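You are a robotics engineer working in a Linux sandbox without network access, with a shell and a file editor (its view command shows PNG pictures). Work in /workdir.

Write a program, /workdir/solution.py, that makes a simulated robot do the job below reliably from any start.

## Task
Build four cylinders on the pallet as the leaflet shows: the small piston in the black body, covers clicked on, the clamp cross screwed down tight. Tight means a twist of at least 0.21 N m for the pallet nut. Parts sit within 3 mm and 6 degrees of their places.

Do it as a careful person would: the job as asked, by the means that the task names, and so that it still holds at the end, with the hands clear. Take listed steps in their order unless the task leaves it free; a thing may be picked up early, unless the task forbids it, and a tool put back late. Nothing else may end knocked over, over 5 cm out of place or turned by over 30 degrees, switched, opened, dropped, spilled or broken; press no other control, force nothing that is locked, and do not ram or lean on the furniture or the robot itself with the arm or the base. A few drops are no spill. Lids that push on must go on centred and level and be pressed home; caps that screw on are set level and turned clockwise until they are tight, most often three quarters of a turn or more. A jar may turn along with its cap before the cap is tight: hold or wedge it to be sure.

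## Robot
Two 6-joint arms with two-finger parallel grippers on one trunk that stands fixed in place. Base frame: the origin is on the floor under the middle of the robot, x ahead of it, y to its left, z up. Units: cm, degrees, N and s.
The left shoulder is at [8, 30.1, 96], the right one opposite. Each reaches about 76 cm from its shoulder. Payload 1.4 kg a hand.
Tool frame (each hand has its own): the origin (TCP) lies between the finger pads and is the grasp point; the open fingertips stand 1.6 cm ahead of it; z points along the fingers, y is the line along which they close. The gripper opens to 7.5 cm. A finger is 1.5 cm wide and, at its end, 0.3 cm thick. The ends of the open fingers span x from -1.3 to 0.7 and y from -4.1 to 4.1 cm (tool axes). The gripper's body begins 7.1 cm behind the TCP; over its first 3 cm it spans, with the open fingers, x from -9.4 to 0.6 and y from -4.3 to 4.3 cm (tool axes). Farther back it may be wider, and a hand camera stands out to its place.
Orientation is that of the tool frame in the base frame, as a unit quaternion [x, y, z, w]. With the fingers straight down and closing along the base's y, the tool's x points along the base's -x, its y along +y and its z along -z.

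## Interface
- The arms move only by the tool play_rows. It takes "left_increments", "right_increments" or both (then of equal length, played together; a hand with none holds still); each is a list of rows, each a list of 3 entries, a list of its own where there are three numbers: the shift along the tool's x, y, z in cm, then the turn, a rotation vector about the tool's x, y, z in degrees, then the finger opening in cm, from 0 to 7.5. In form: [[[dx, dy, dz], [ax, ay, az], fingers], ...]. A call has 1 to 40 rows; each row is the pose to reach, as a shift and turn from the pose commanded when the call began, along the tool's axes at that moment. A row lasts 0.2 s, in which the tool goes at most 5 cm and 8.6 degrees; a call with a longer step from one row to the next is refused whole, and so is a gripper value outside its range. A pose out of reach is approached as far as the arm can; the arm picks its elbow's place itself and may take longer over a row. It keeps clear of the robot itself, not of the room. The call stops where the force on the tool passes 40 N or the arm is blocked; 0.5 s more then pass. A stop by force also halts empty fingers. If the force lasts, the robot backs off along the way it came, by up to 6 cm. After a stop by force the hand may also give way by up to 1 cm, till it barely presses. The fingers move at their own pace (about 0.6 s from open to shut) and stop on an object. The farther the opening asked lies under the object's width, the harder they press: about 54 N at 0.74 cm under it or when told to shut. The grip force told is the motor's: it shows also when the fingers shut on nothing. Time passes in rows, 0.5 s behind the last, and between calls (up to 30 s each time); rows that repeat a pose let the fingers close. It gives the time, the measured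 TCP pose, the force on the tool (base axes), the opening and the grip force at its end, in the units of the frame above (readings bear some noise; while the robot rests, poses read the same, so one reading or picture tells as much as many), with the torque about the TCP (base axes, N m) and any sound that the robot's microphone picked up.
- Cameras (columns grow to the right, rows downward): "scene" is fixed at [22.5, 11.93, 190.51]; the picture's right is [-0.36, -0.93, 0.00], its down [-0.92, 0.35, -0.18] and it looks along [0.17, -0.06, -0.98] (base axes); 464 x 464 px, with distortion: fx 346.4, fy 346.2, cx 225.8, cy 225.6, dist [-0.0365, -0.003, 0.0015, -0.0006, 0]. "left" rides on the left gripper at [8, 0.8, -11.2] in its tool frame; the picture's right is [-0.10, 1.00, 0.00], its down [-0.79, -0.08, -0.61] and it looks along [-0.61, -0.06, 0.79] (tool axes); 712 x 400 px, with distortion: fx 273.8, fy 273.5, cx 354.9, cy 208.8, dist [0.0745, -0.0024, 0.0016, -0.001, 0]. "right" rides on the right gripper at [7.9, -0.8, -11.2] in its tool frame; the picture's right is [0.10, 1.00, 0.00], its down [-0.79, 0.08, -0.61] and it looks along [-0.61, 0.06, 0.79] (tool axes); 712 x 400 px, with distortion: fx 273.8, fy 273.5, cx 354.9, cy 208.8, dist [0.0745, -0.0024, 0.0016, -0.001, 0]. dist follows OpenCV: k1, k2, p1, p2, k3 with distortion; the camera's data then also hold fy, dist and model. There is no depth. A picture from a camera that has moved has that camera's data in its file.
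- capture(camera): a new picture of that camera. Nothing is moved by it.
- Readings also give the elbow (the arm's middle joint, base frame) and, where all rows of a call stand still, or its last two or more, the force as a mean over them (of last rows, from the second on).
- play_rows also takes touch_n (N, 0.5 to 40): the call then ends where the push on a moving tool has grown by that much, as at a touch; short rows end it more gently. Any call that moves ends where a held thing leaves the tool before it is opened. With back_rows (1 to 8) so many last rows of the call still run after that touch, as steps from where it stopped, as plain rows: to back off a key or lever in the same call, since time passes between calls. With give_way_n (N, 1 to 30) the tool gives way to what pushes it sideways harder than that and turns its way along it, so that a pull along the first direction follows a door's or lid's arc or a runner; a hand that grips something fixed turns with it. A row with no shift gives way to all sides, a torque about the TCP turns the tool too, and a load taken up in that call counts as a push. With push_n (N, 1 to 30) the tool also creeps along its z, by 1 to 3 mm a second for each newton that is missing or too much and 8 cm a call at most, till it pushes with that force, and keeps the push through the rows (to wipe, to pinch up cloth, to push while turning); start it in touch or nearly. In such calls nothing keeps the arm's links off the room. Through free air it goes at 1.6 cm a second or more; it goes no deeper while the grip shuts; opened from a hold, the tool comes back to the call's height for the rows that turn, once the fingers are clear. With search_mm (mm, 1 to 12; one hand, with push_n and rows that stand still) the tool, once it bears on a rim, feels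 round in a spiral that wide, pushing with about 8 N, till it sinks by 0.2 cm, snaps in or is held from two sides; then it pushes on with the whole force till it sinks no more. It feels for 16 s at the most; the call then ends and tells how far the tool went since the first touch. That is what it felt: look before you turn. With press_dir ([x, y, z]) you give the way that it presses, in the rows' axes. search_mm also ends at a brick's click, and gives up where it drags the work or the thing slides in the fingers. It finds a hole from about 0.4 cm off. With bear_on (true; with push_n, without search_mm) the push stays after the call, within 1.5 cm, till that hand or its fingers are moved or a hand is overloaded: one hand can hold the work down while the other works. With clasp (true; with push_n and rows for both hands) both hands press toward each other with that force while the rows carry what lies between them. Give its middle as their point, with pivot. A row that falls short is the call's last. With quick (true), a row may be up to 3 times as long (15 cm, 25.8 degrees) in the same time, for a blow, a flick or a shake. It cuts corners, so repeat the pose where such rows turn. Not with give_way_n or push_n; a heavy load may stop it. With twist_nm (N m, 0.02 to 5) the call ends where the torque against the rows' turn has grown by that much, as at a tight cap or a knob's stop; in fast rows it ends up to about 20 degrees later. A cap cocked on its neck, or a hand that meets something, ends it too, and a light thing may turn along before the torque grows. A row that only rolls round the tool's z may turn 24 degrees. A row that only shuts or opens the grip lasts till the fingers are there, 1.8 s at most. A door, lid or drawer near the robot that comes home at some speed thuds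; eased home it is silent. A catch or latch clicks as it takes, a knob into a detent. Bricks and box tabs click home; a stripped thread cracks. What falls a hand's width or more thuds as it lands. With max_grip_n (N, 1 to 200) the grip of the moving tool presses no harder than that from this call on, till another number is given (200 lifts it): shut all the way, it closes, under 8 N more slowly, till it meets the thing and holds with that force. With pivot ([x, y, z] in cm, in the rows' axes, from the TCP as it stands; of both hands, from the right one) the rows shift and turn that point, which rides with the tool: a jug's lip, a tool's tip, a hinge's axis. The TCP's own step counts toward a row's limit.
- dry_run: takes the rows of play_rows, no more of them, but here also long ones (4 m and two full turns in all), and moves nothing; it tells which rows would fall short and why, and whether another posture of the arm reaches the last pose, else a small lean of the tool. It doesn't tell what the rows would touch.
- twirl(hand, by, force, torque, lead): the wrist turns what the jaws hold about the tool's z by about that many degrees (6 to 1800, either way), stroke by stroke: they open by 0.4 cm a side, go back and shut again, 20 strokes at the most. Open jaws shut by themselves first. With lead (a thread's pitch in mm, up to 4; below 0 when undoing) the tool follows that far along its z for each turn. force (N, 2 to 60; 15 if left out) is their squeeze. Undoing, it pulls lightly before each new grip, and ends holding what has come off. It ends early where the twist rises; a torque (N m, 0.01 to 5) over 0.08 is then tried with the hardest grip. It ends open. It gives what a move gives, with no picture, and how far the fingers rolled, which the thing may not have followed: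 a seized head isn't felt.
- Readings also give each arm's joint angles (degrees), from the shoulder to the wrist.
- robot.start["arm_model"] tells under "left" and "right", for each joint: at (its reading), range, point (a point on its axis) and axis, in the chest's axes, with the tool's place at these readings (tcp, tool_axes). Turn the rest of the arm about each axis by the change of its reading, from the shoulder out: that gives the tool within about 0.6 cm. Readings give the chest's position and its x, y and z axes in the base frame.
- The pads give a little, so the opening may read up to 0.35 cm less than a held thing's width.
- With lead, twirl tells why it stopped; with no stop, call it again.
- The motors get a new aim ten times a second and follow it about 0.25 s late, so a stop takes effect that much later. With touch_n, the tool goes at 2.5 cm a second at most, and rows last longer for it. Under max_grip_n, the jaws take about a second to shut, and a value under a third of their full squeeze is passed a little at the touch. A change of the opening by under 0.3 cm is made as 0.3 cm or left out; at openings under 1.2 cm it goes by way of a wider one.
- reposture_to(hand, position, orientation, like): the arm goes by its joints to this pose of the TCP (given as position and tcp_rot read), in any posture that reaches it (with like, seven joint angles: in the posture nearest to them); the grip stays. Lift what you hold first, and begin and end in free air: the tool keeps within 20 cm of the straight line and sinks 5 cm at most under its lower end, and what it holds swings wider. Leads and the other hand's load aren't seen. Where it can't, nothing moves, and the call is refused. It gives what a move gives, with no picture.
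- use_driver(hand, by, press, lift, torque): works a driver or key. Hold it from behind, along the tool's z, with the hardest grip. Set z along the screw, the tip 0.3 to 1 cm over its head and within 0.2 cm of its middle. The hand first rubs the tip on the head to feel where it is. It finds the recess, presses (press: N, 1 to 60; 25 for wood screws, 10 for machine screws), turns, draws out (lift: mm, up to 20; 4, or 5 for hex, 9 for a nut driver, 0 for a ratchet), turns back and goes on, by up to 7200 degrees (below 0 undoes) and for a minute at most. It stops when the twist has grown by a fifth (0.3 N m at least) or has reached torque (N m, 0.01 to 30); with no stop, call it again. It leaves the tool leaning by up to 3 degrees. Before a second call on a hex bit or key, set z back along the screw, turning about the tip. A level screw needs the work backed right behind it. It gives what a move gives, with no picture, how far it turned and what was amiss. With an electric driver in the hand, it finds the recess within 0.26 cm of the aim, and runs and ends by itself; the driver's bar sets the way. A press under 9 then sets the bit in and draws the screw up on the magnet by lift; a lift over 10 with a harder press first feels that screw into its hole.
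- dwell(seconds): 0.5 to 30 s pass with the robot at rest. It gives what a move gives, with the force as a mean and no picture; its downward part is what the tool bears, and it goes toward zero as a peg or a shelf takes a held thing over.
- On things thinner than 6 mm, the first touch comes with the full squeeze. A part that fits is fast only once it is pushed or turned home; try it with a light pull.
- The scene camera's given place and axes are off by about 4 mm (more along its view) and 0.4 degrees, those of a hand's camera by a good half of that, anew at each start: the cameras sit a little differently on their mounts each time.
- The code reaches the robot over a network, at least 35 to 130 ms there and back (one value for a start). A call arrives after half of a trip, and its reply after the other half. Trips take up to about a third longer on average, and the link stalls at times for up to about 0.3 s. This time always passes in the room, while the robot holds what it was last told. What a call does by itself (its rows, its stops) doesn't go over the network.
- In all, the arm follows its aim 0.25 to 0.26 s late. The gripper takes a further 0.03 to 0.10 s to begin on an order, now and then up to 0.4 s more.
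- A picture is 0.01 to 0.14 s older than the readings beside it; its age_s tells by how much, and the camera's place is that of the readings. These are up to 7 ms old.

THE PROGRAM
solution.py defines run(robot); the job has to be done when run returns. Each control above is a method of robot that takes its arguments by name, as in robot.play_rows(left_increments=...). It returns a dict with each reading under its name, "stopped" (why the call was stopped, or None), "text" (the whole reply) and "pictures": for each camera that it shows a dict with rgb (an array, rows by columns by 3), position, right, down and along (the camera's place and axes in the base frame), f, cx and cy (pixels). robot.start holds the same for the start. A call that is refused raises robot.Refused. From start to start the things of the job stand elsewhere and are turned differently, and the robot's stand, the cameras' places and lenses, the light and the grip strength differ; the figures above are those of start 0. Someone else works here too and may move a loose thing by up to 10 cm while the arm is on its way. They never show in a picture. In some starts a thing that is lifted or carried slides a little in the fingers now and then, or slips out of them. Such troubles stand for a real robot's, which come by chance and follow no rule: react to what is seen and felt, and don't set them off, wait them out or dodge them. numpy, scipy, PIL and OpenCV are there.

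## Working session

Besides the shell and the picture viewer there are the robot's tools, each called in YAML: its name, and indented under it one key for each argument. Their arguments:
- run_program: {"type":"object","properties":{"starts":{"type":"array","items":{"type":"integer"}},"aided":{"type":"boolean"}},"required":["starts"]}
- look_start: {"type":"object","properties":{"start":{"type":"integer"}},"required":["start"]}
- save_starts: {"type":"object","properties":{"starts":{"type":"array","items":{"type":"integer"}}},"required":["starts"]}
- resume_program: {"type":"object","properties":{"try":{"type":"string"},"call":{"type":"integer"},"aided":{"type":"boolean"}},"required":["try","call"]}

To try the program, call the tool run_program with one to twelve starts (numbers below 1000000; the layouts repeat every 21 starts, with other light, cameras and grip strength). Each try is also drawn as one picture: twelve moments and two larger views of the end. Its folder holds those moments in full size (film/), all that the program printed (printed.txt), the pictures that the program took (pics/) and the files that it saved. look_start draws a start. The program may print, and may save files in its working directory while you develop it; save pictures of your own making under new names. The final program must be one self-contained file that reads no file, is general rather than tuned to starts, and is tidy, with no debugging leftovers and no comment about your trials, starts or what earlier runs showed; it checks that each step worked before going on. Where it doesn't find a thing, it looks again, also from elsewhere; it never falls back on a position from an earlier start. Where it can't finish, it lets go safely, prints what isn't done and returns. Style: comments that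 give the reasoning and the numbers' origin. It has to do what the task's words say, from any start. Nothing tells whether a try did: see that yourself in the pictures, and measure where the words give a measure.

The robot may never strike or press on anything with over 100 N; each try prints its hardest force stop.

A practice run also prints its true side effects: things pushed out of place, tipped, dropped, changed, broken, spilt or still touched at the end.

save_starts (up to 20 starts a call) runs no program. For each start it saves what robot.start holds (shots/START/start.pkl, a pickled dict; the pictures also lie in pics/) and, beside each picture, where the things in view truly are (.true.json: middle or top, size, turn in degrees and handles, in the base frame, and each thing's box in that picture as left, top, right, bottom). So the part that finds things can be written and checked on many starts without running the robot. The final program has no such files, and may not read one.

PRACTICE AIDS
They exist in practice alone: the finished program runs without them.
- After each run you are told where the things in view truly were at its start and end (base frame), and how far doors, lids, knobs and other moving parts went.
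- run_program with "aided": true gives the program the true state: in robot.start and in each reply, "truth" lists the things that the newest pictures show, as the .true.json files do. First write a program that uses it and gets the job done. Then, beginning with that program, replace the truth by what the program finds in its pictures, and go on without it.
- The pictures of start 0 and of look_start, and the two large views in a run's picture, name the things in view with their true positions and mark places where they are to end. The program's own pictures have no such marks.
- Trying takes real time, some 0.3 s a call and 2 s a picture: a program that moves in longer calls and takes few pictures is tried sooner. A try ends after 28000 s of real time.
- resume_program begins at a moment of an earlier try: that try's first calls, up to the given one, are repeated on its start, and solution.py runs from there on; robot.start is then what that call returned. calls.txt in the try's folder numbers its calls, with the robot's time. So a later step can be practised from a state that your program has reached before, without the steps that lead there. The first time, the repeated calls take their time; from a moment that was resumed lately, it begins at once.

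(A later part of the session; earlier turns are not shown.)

View /workdir/tmp/a.png

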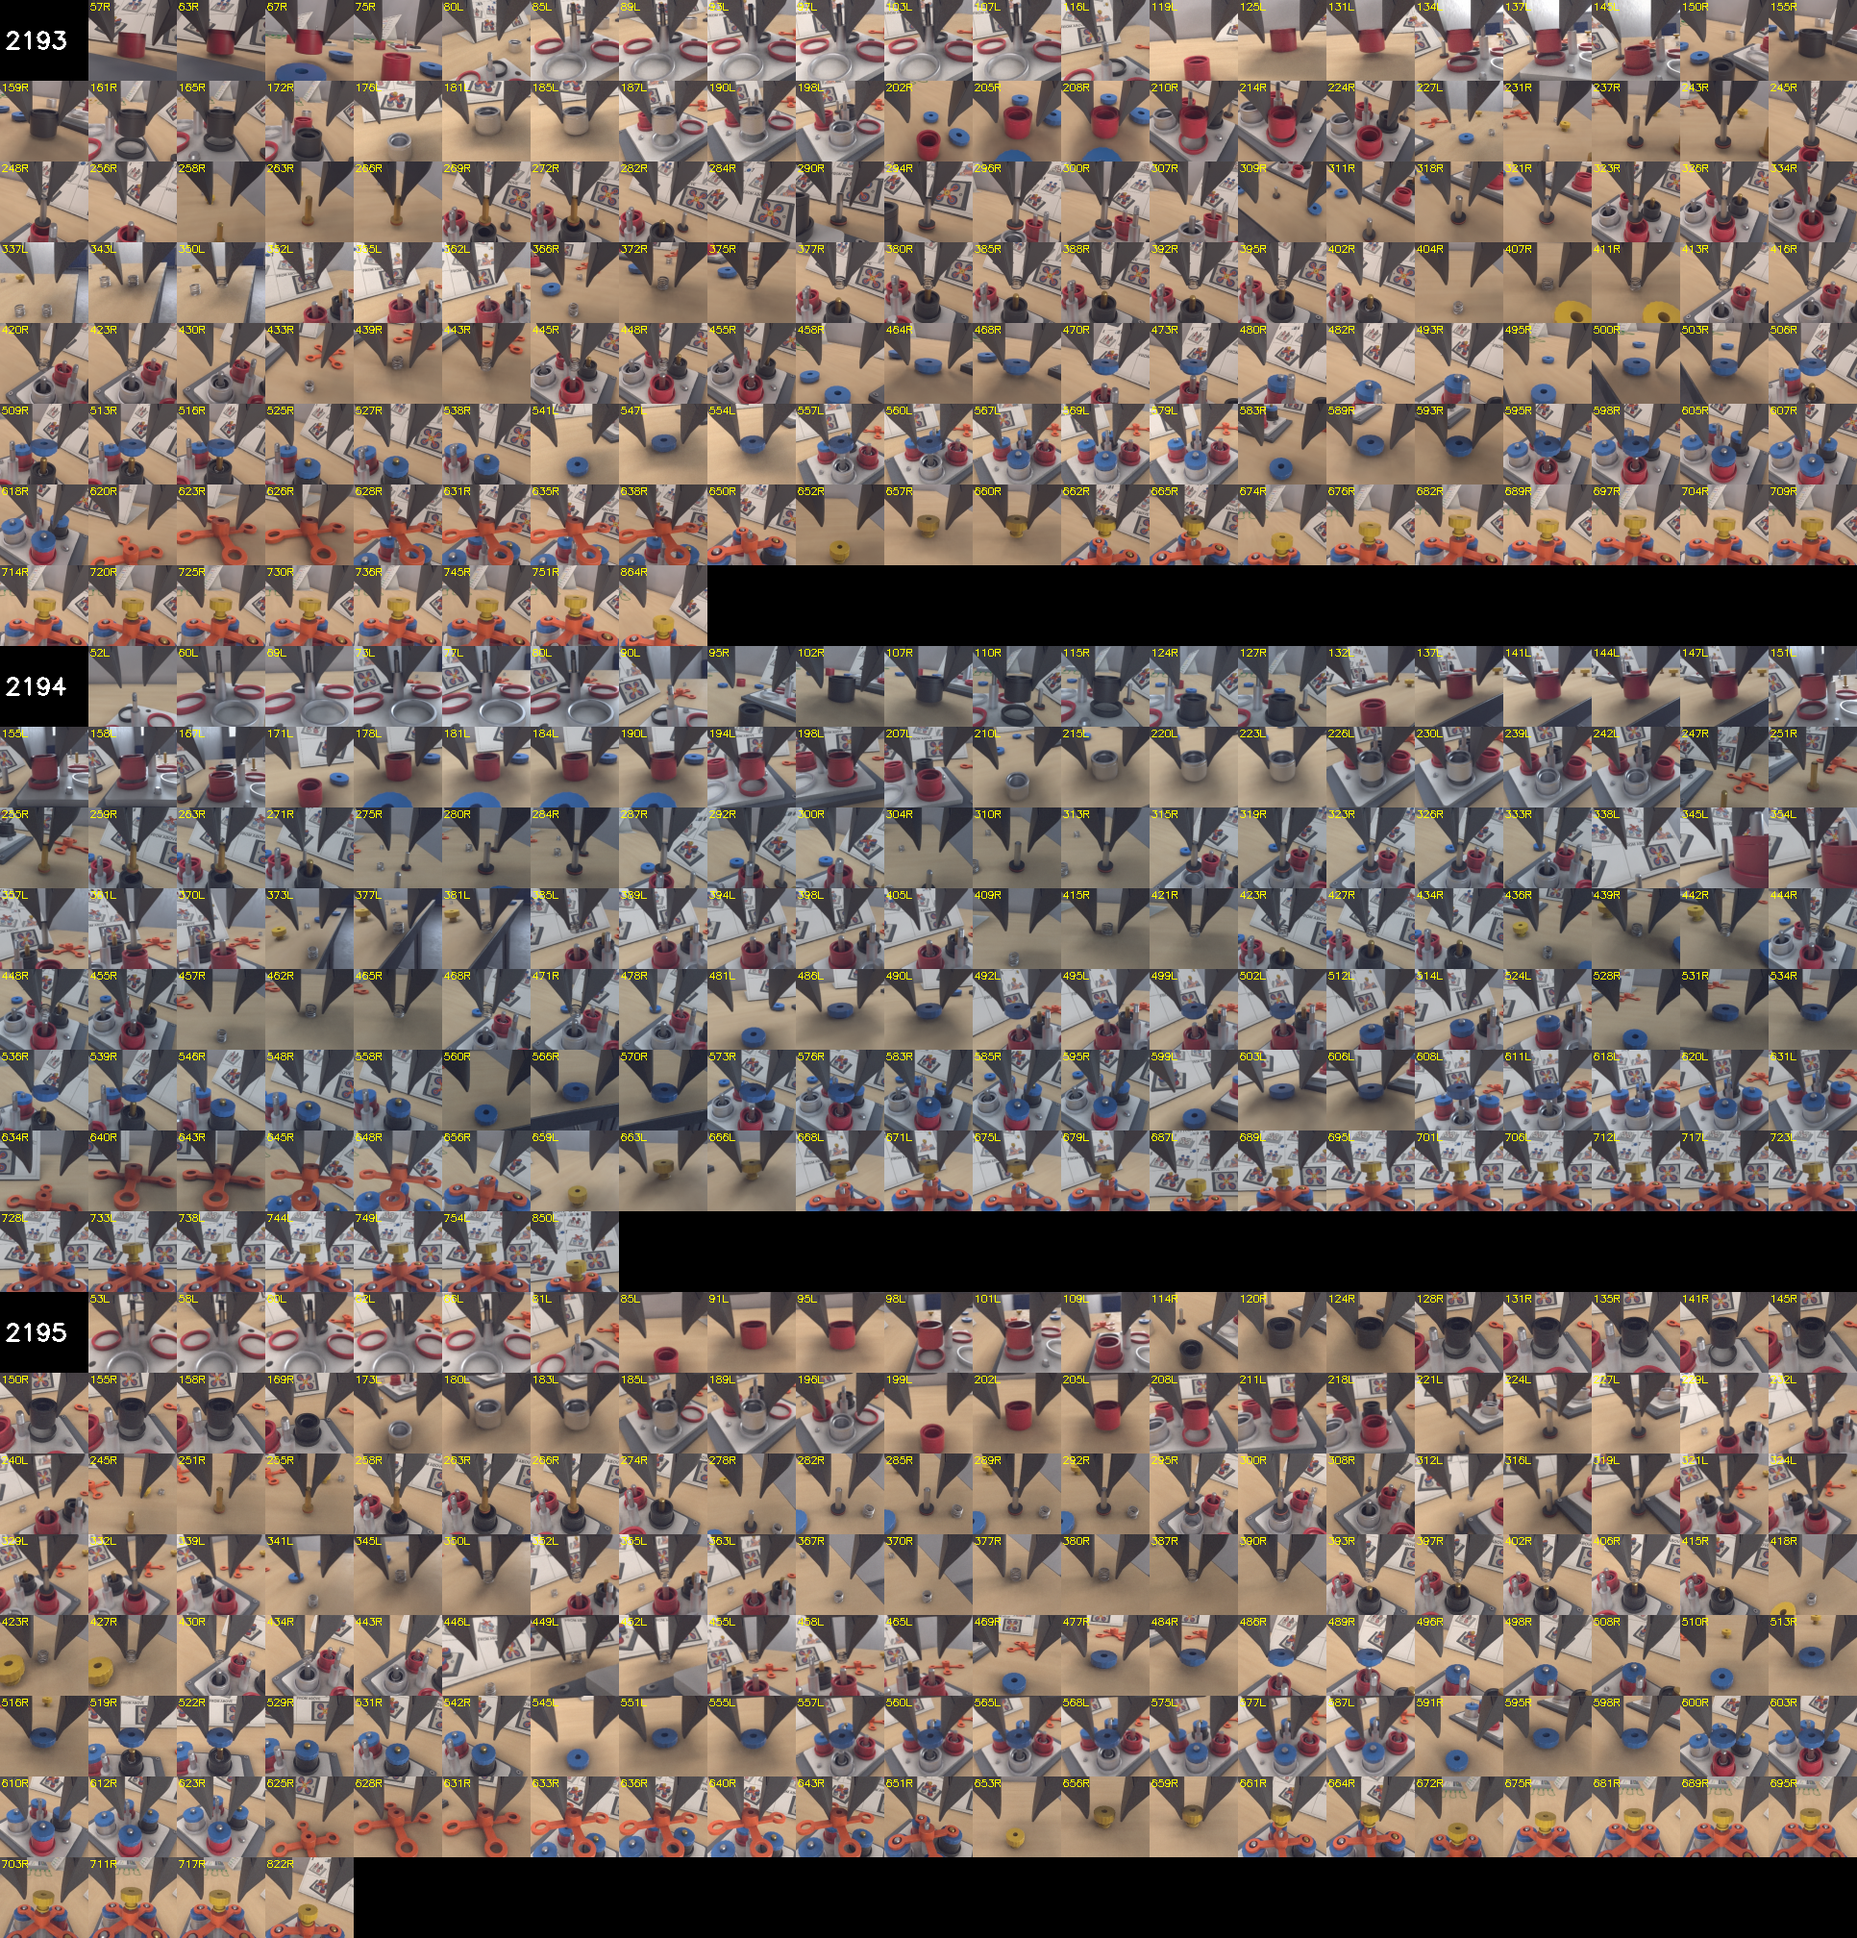

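View /workdir/tmp/b.png

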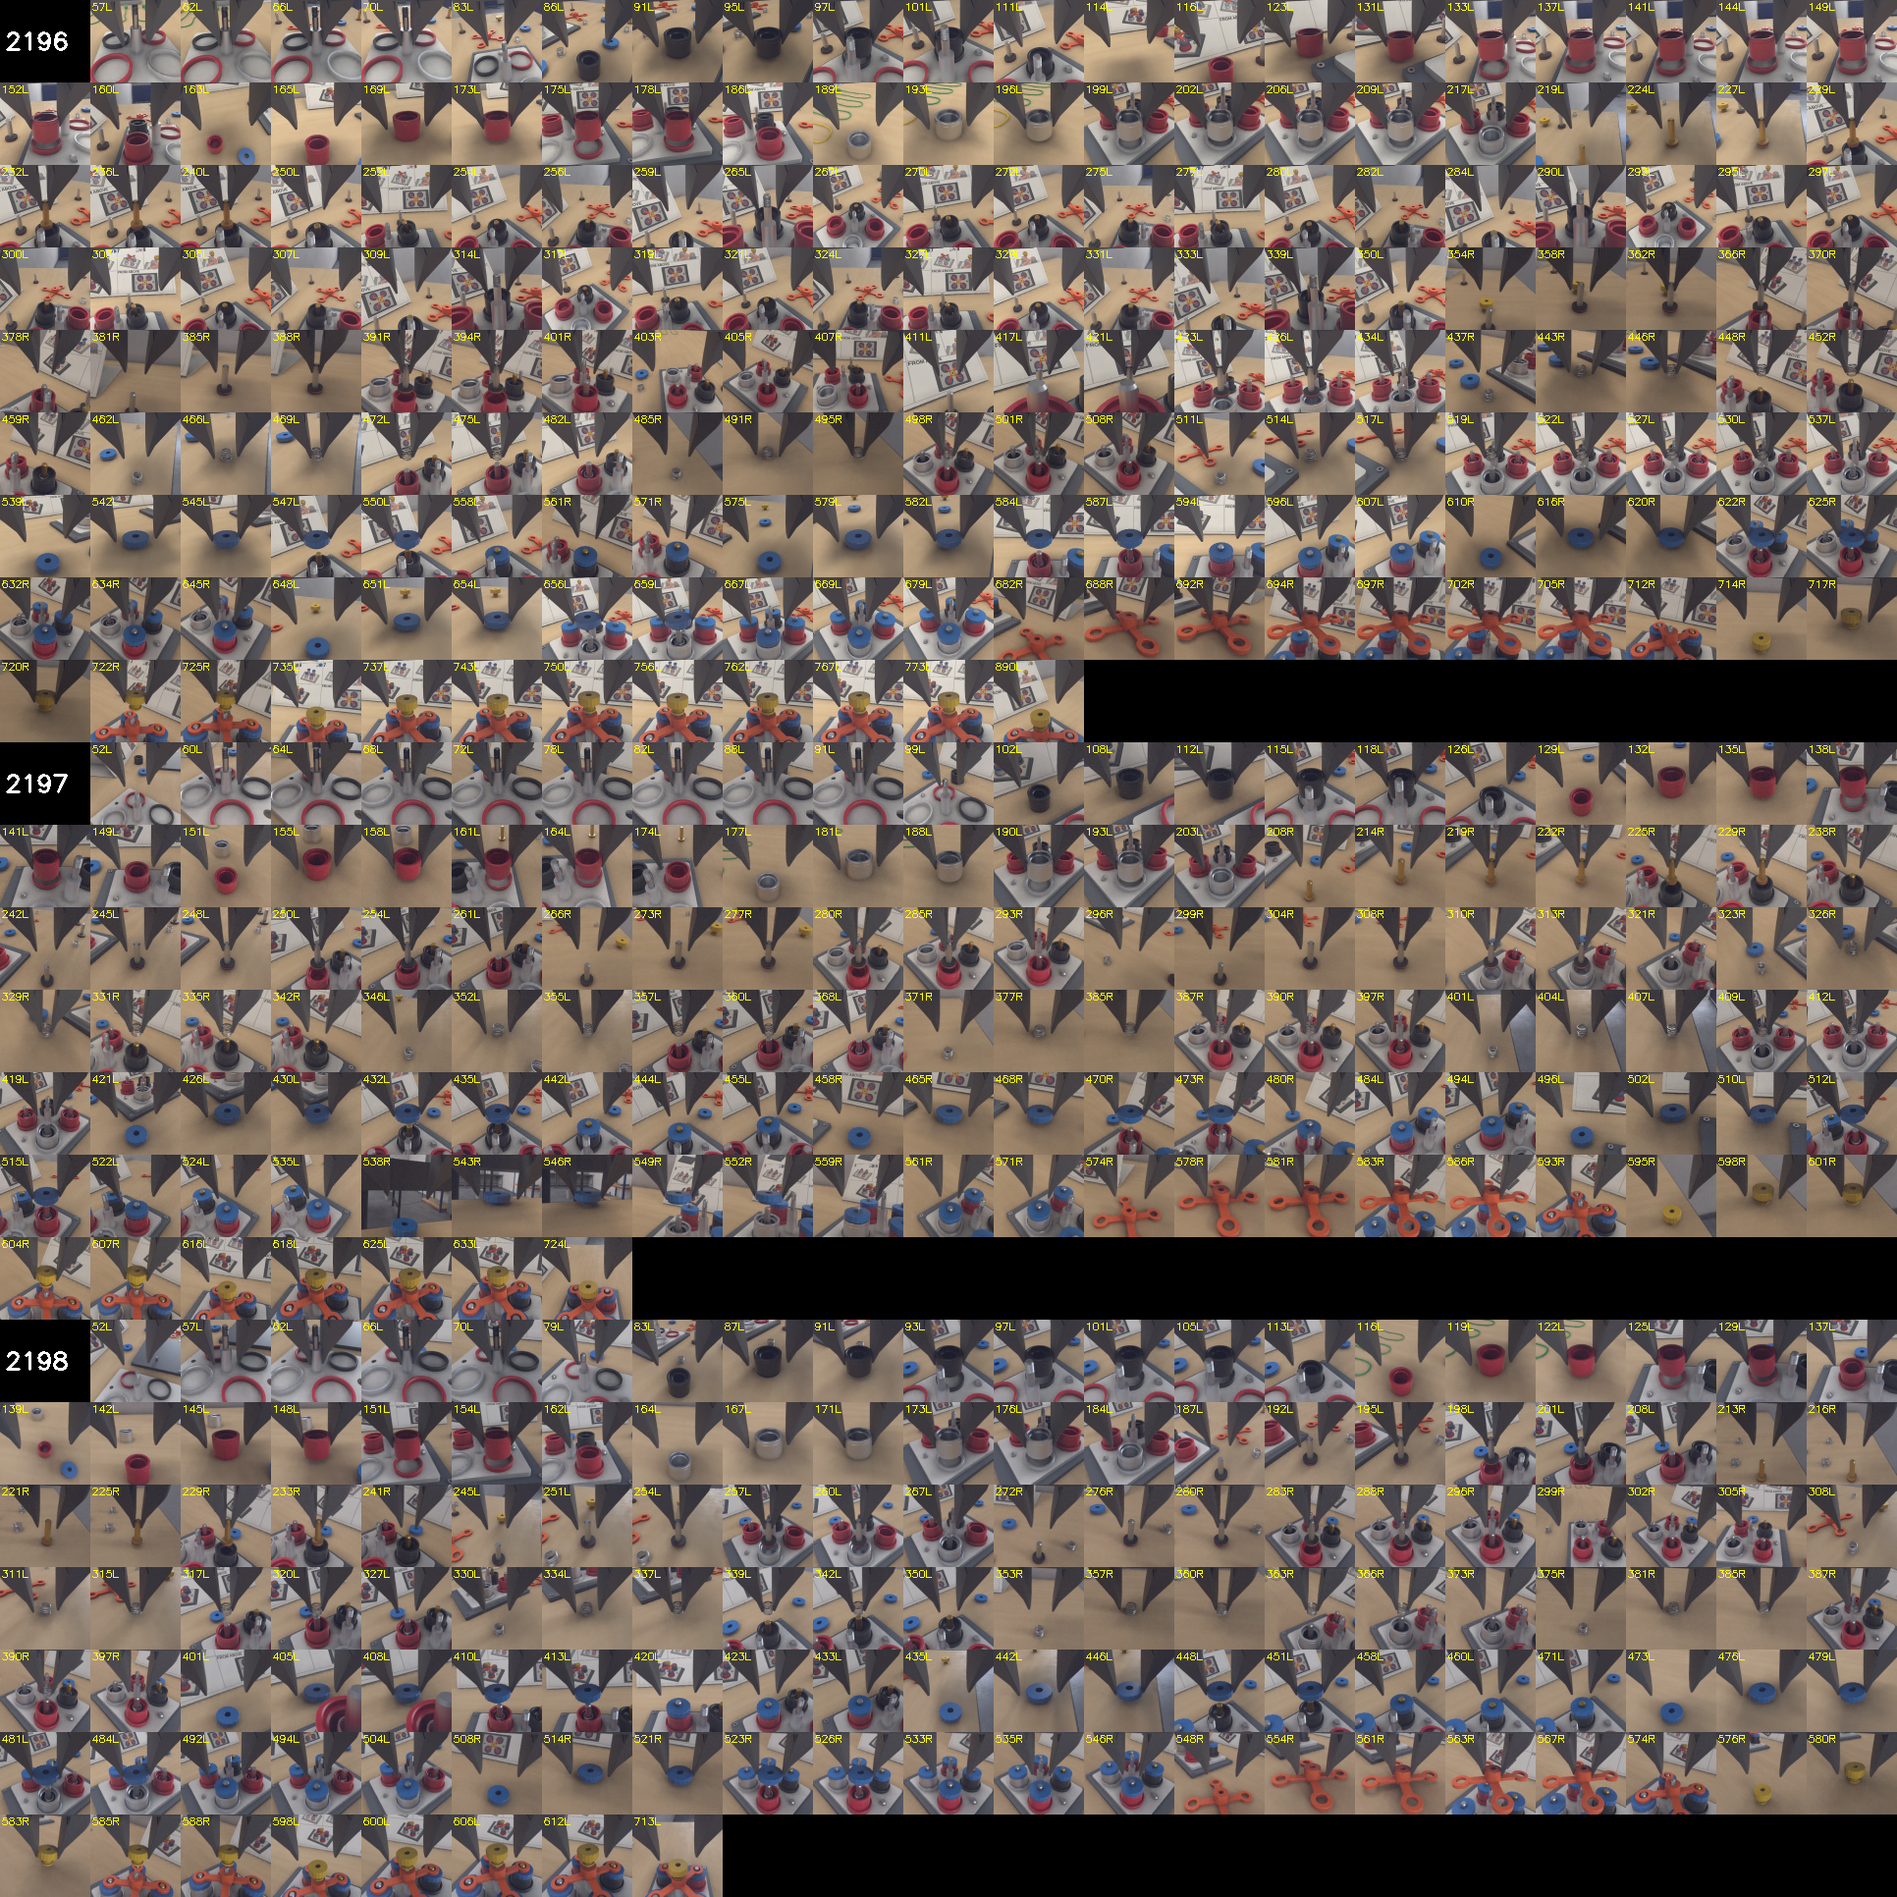

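View /workdir/tmp/c.png

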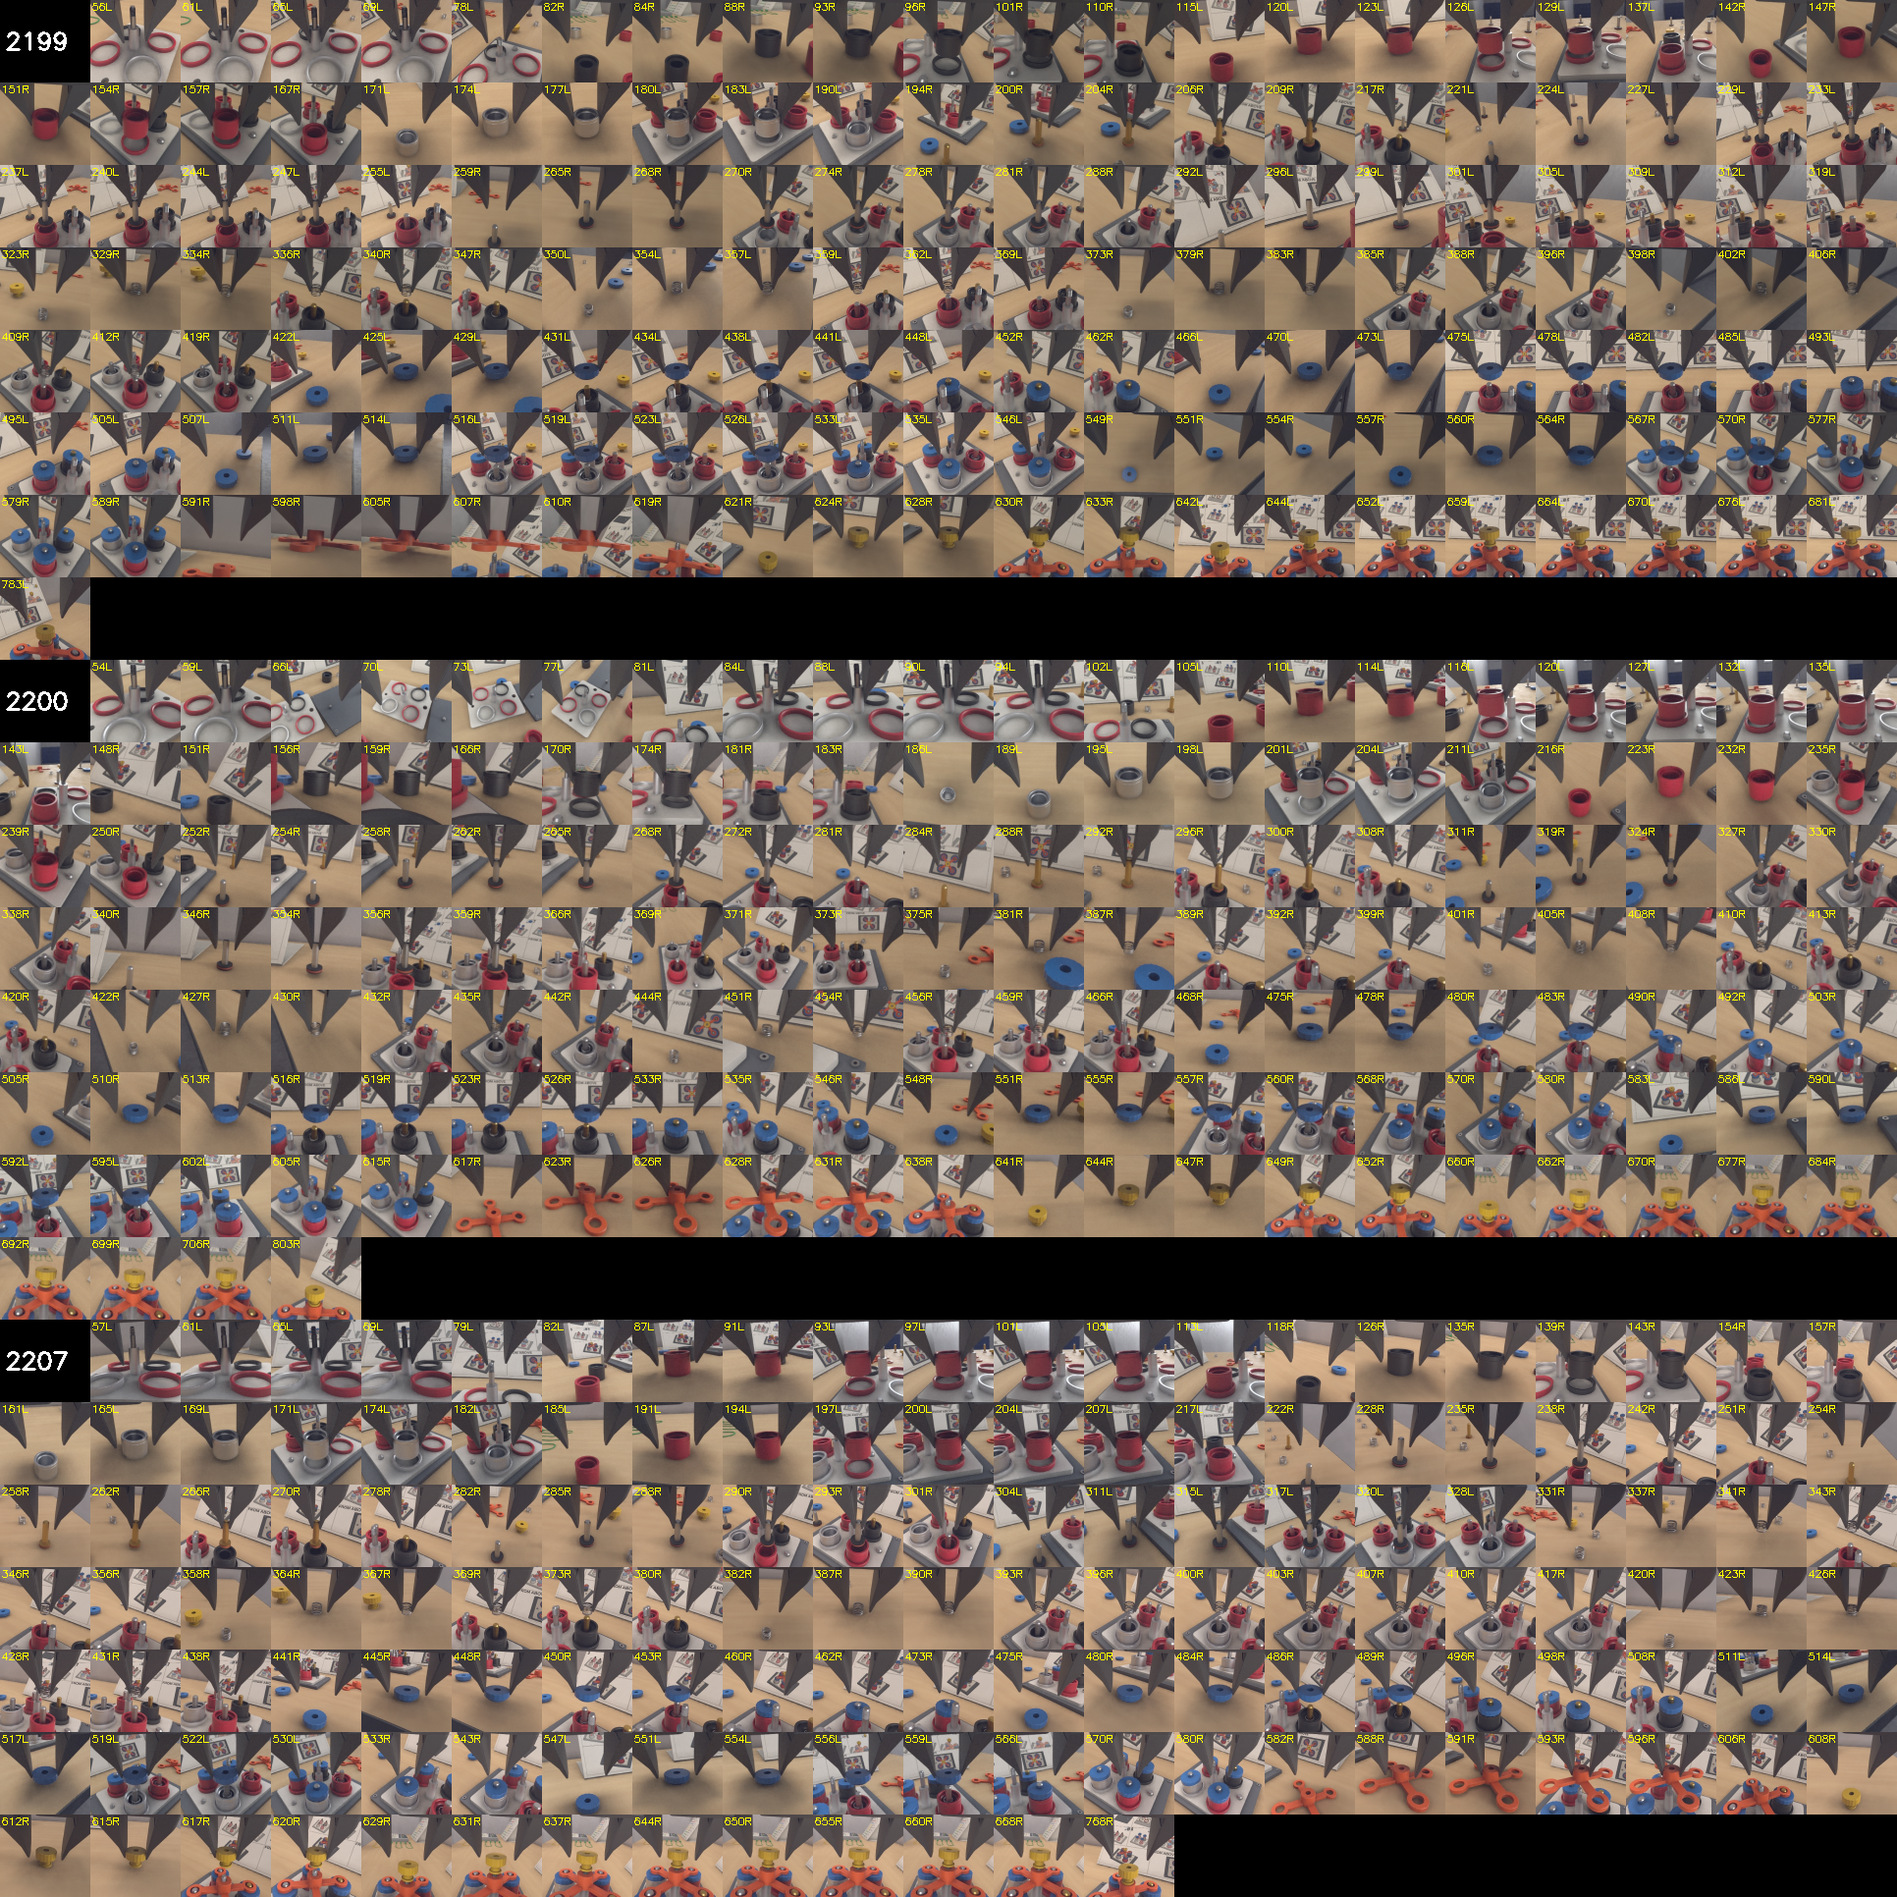

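```bash
cd /workdir && cmp solution.py runs/sol042.py && echo same && python - <<'E'
import cv2, numpy as np, glob
rows=[]
for s,ns in ((2200,(59,66,73,102)),(2196,(250,256,282,350))):
    t=[]
    for n in ns:
        f=glob.glob(f'runs/043_start{s}/pics/{n:03d}_*.png')[0]
        im=cv2.imread(f)[::-1,::-1][:,126:586].copy()
        cv2.putText(im,f'{s}/{n}',(2,14),0,0.5,(0,255,255),1); t.append(im)
    rows.append(np.hstack(t))
cv2.imwrite('tmp/a.png',np.vstack(rows))
E
```

```text
same
```

View /workdir/tmp/a.png

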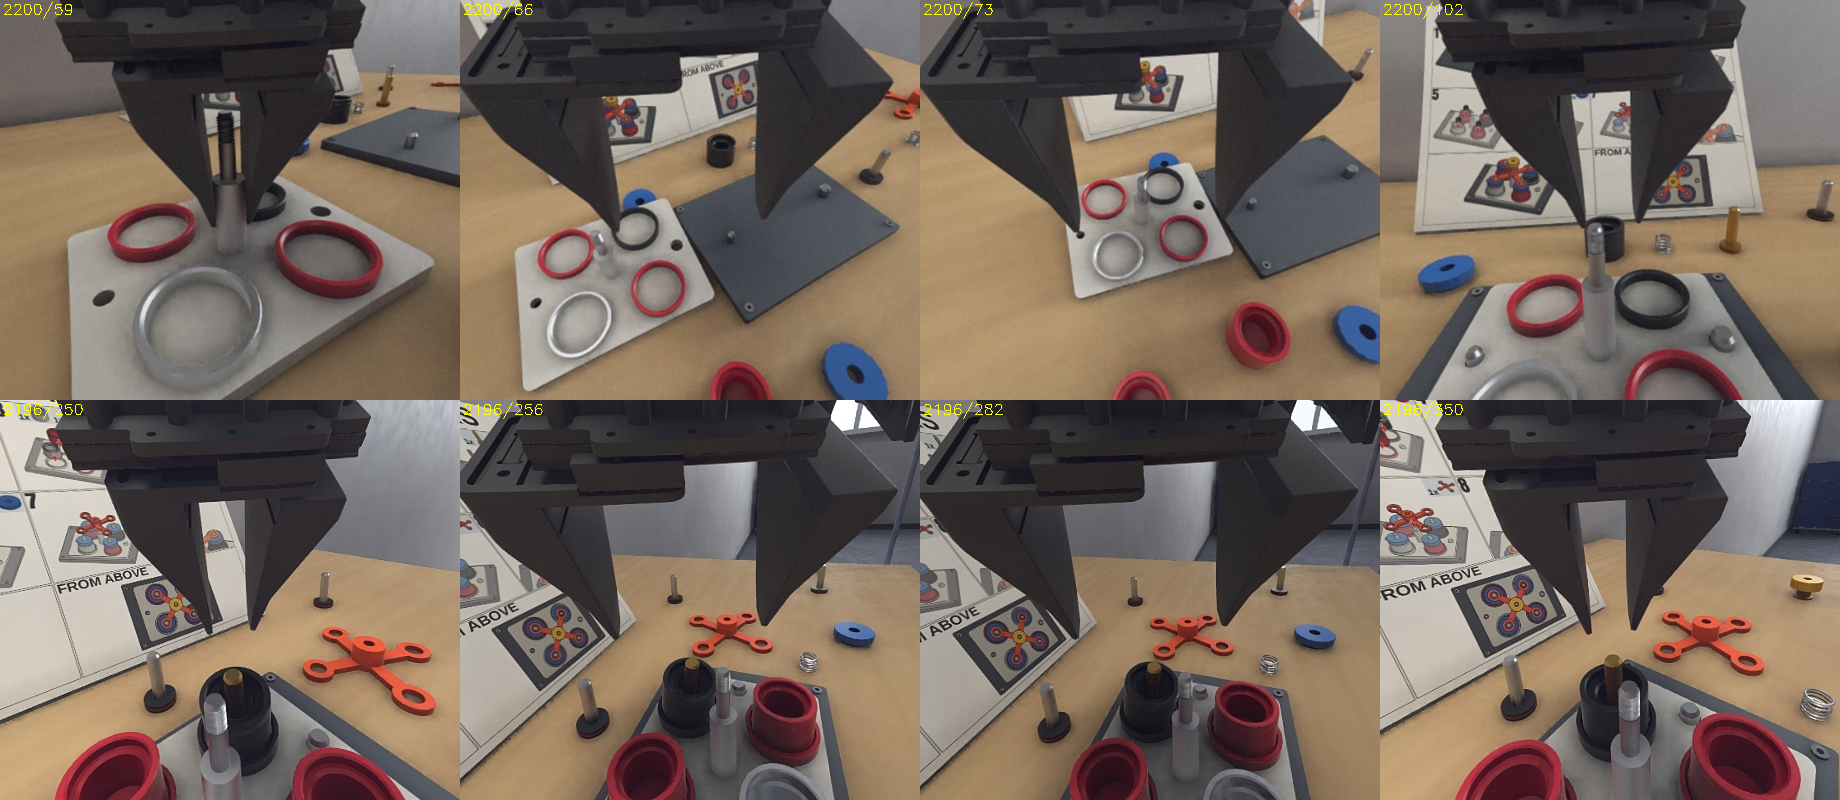

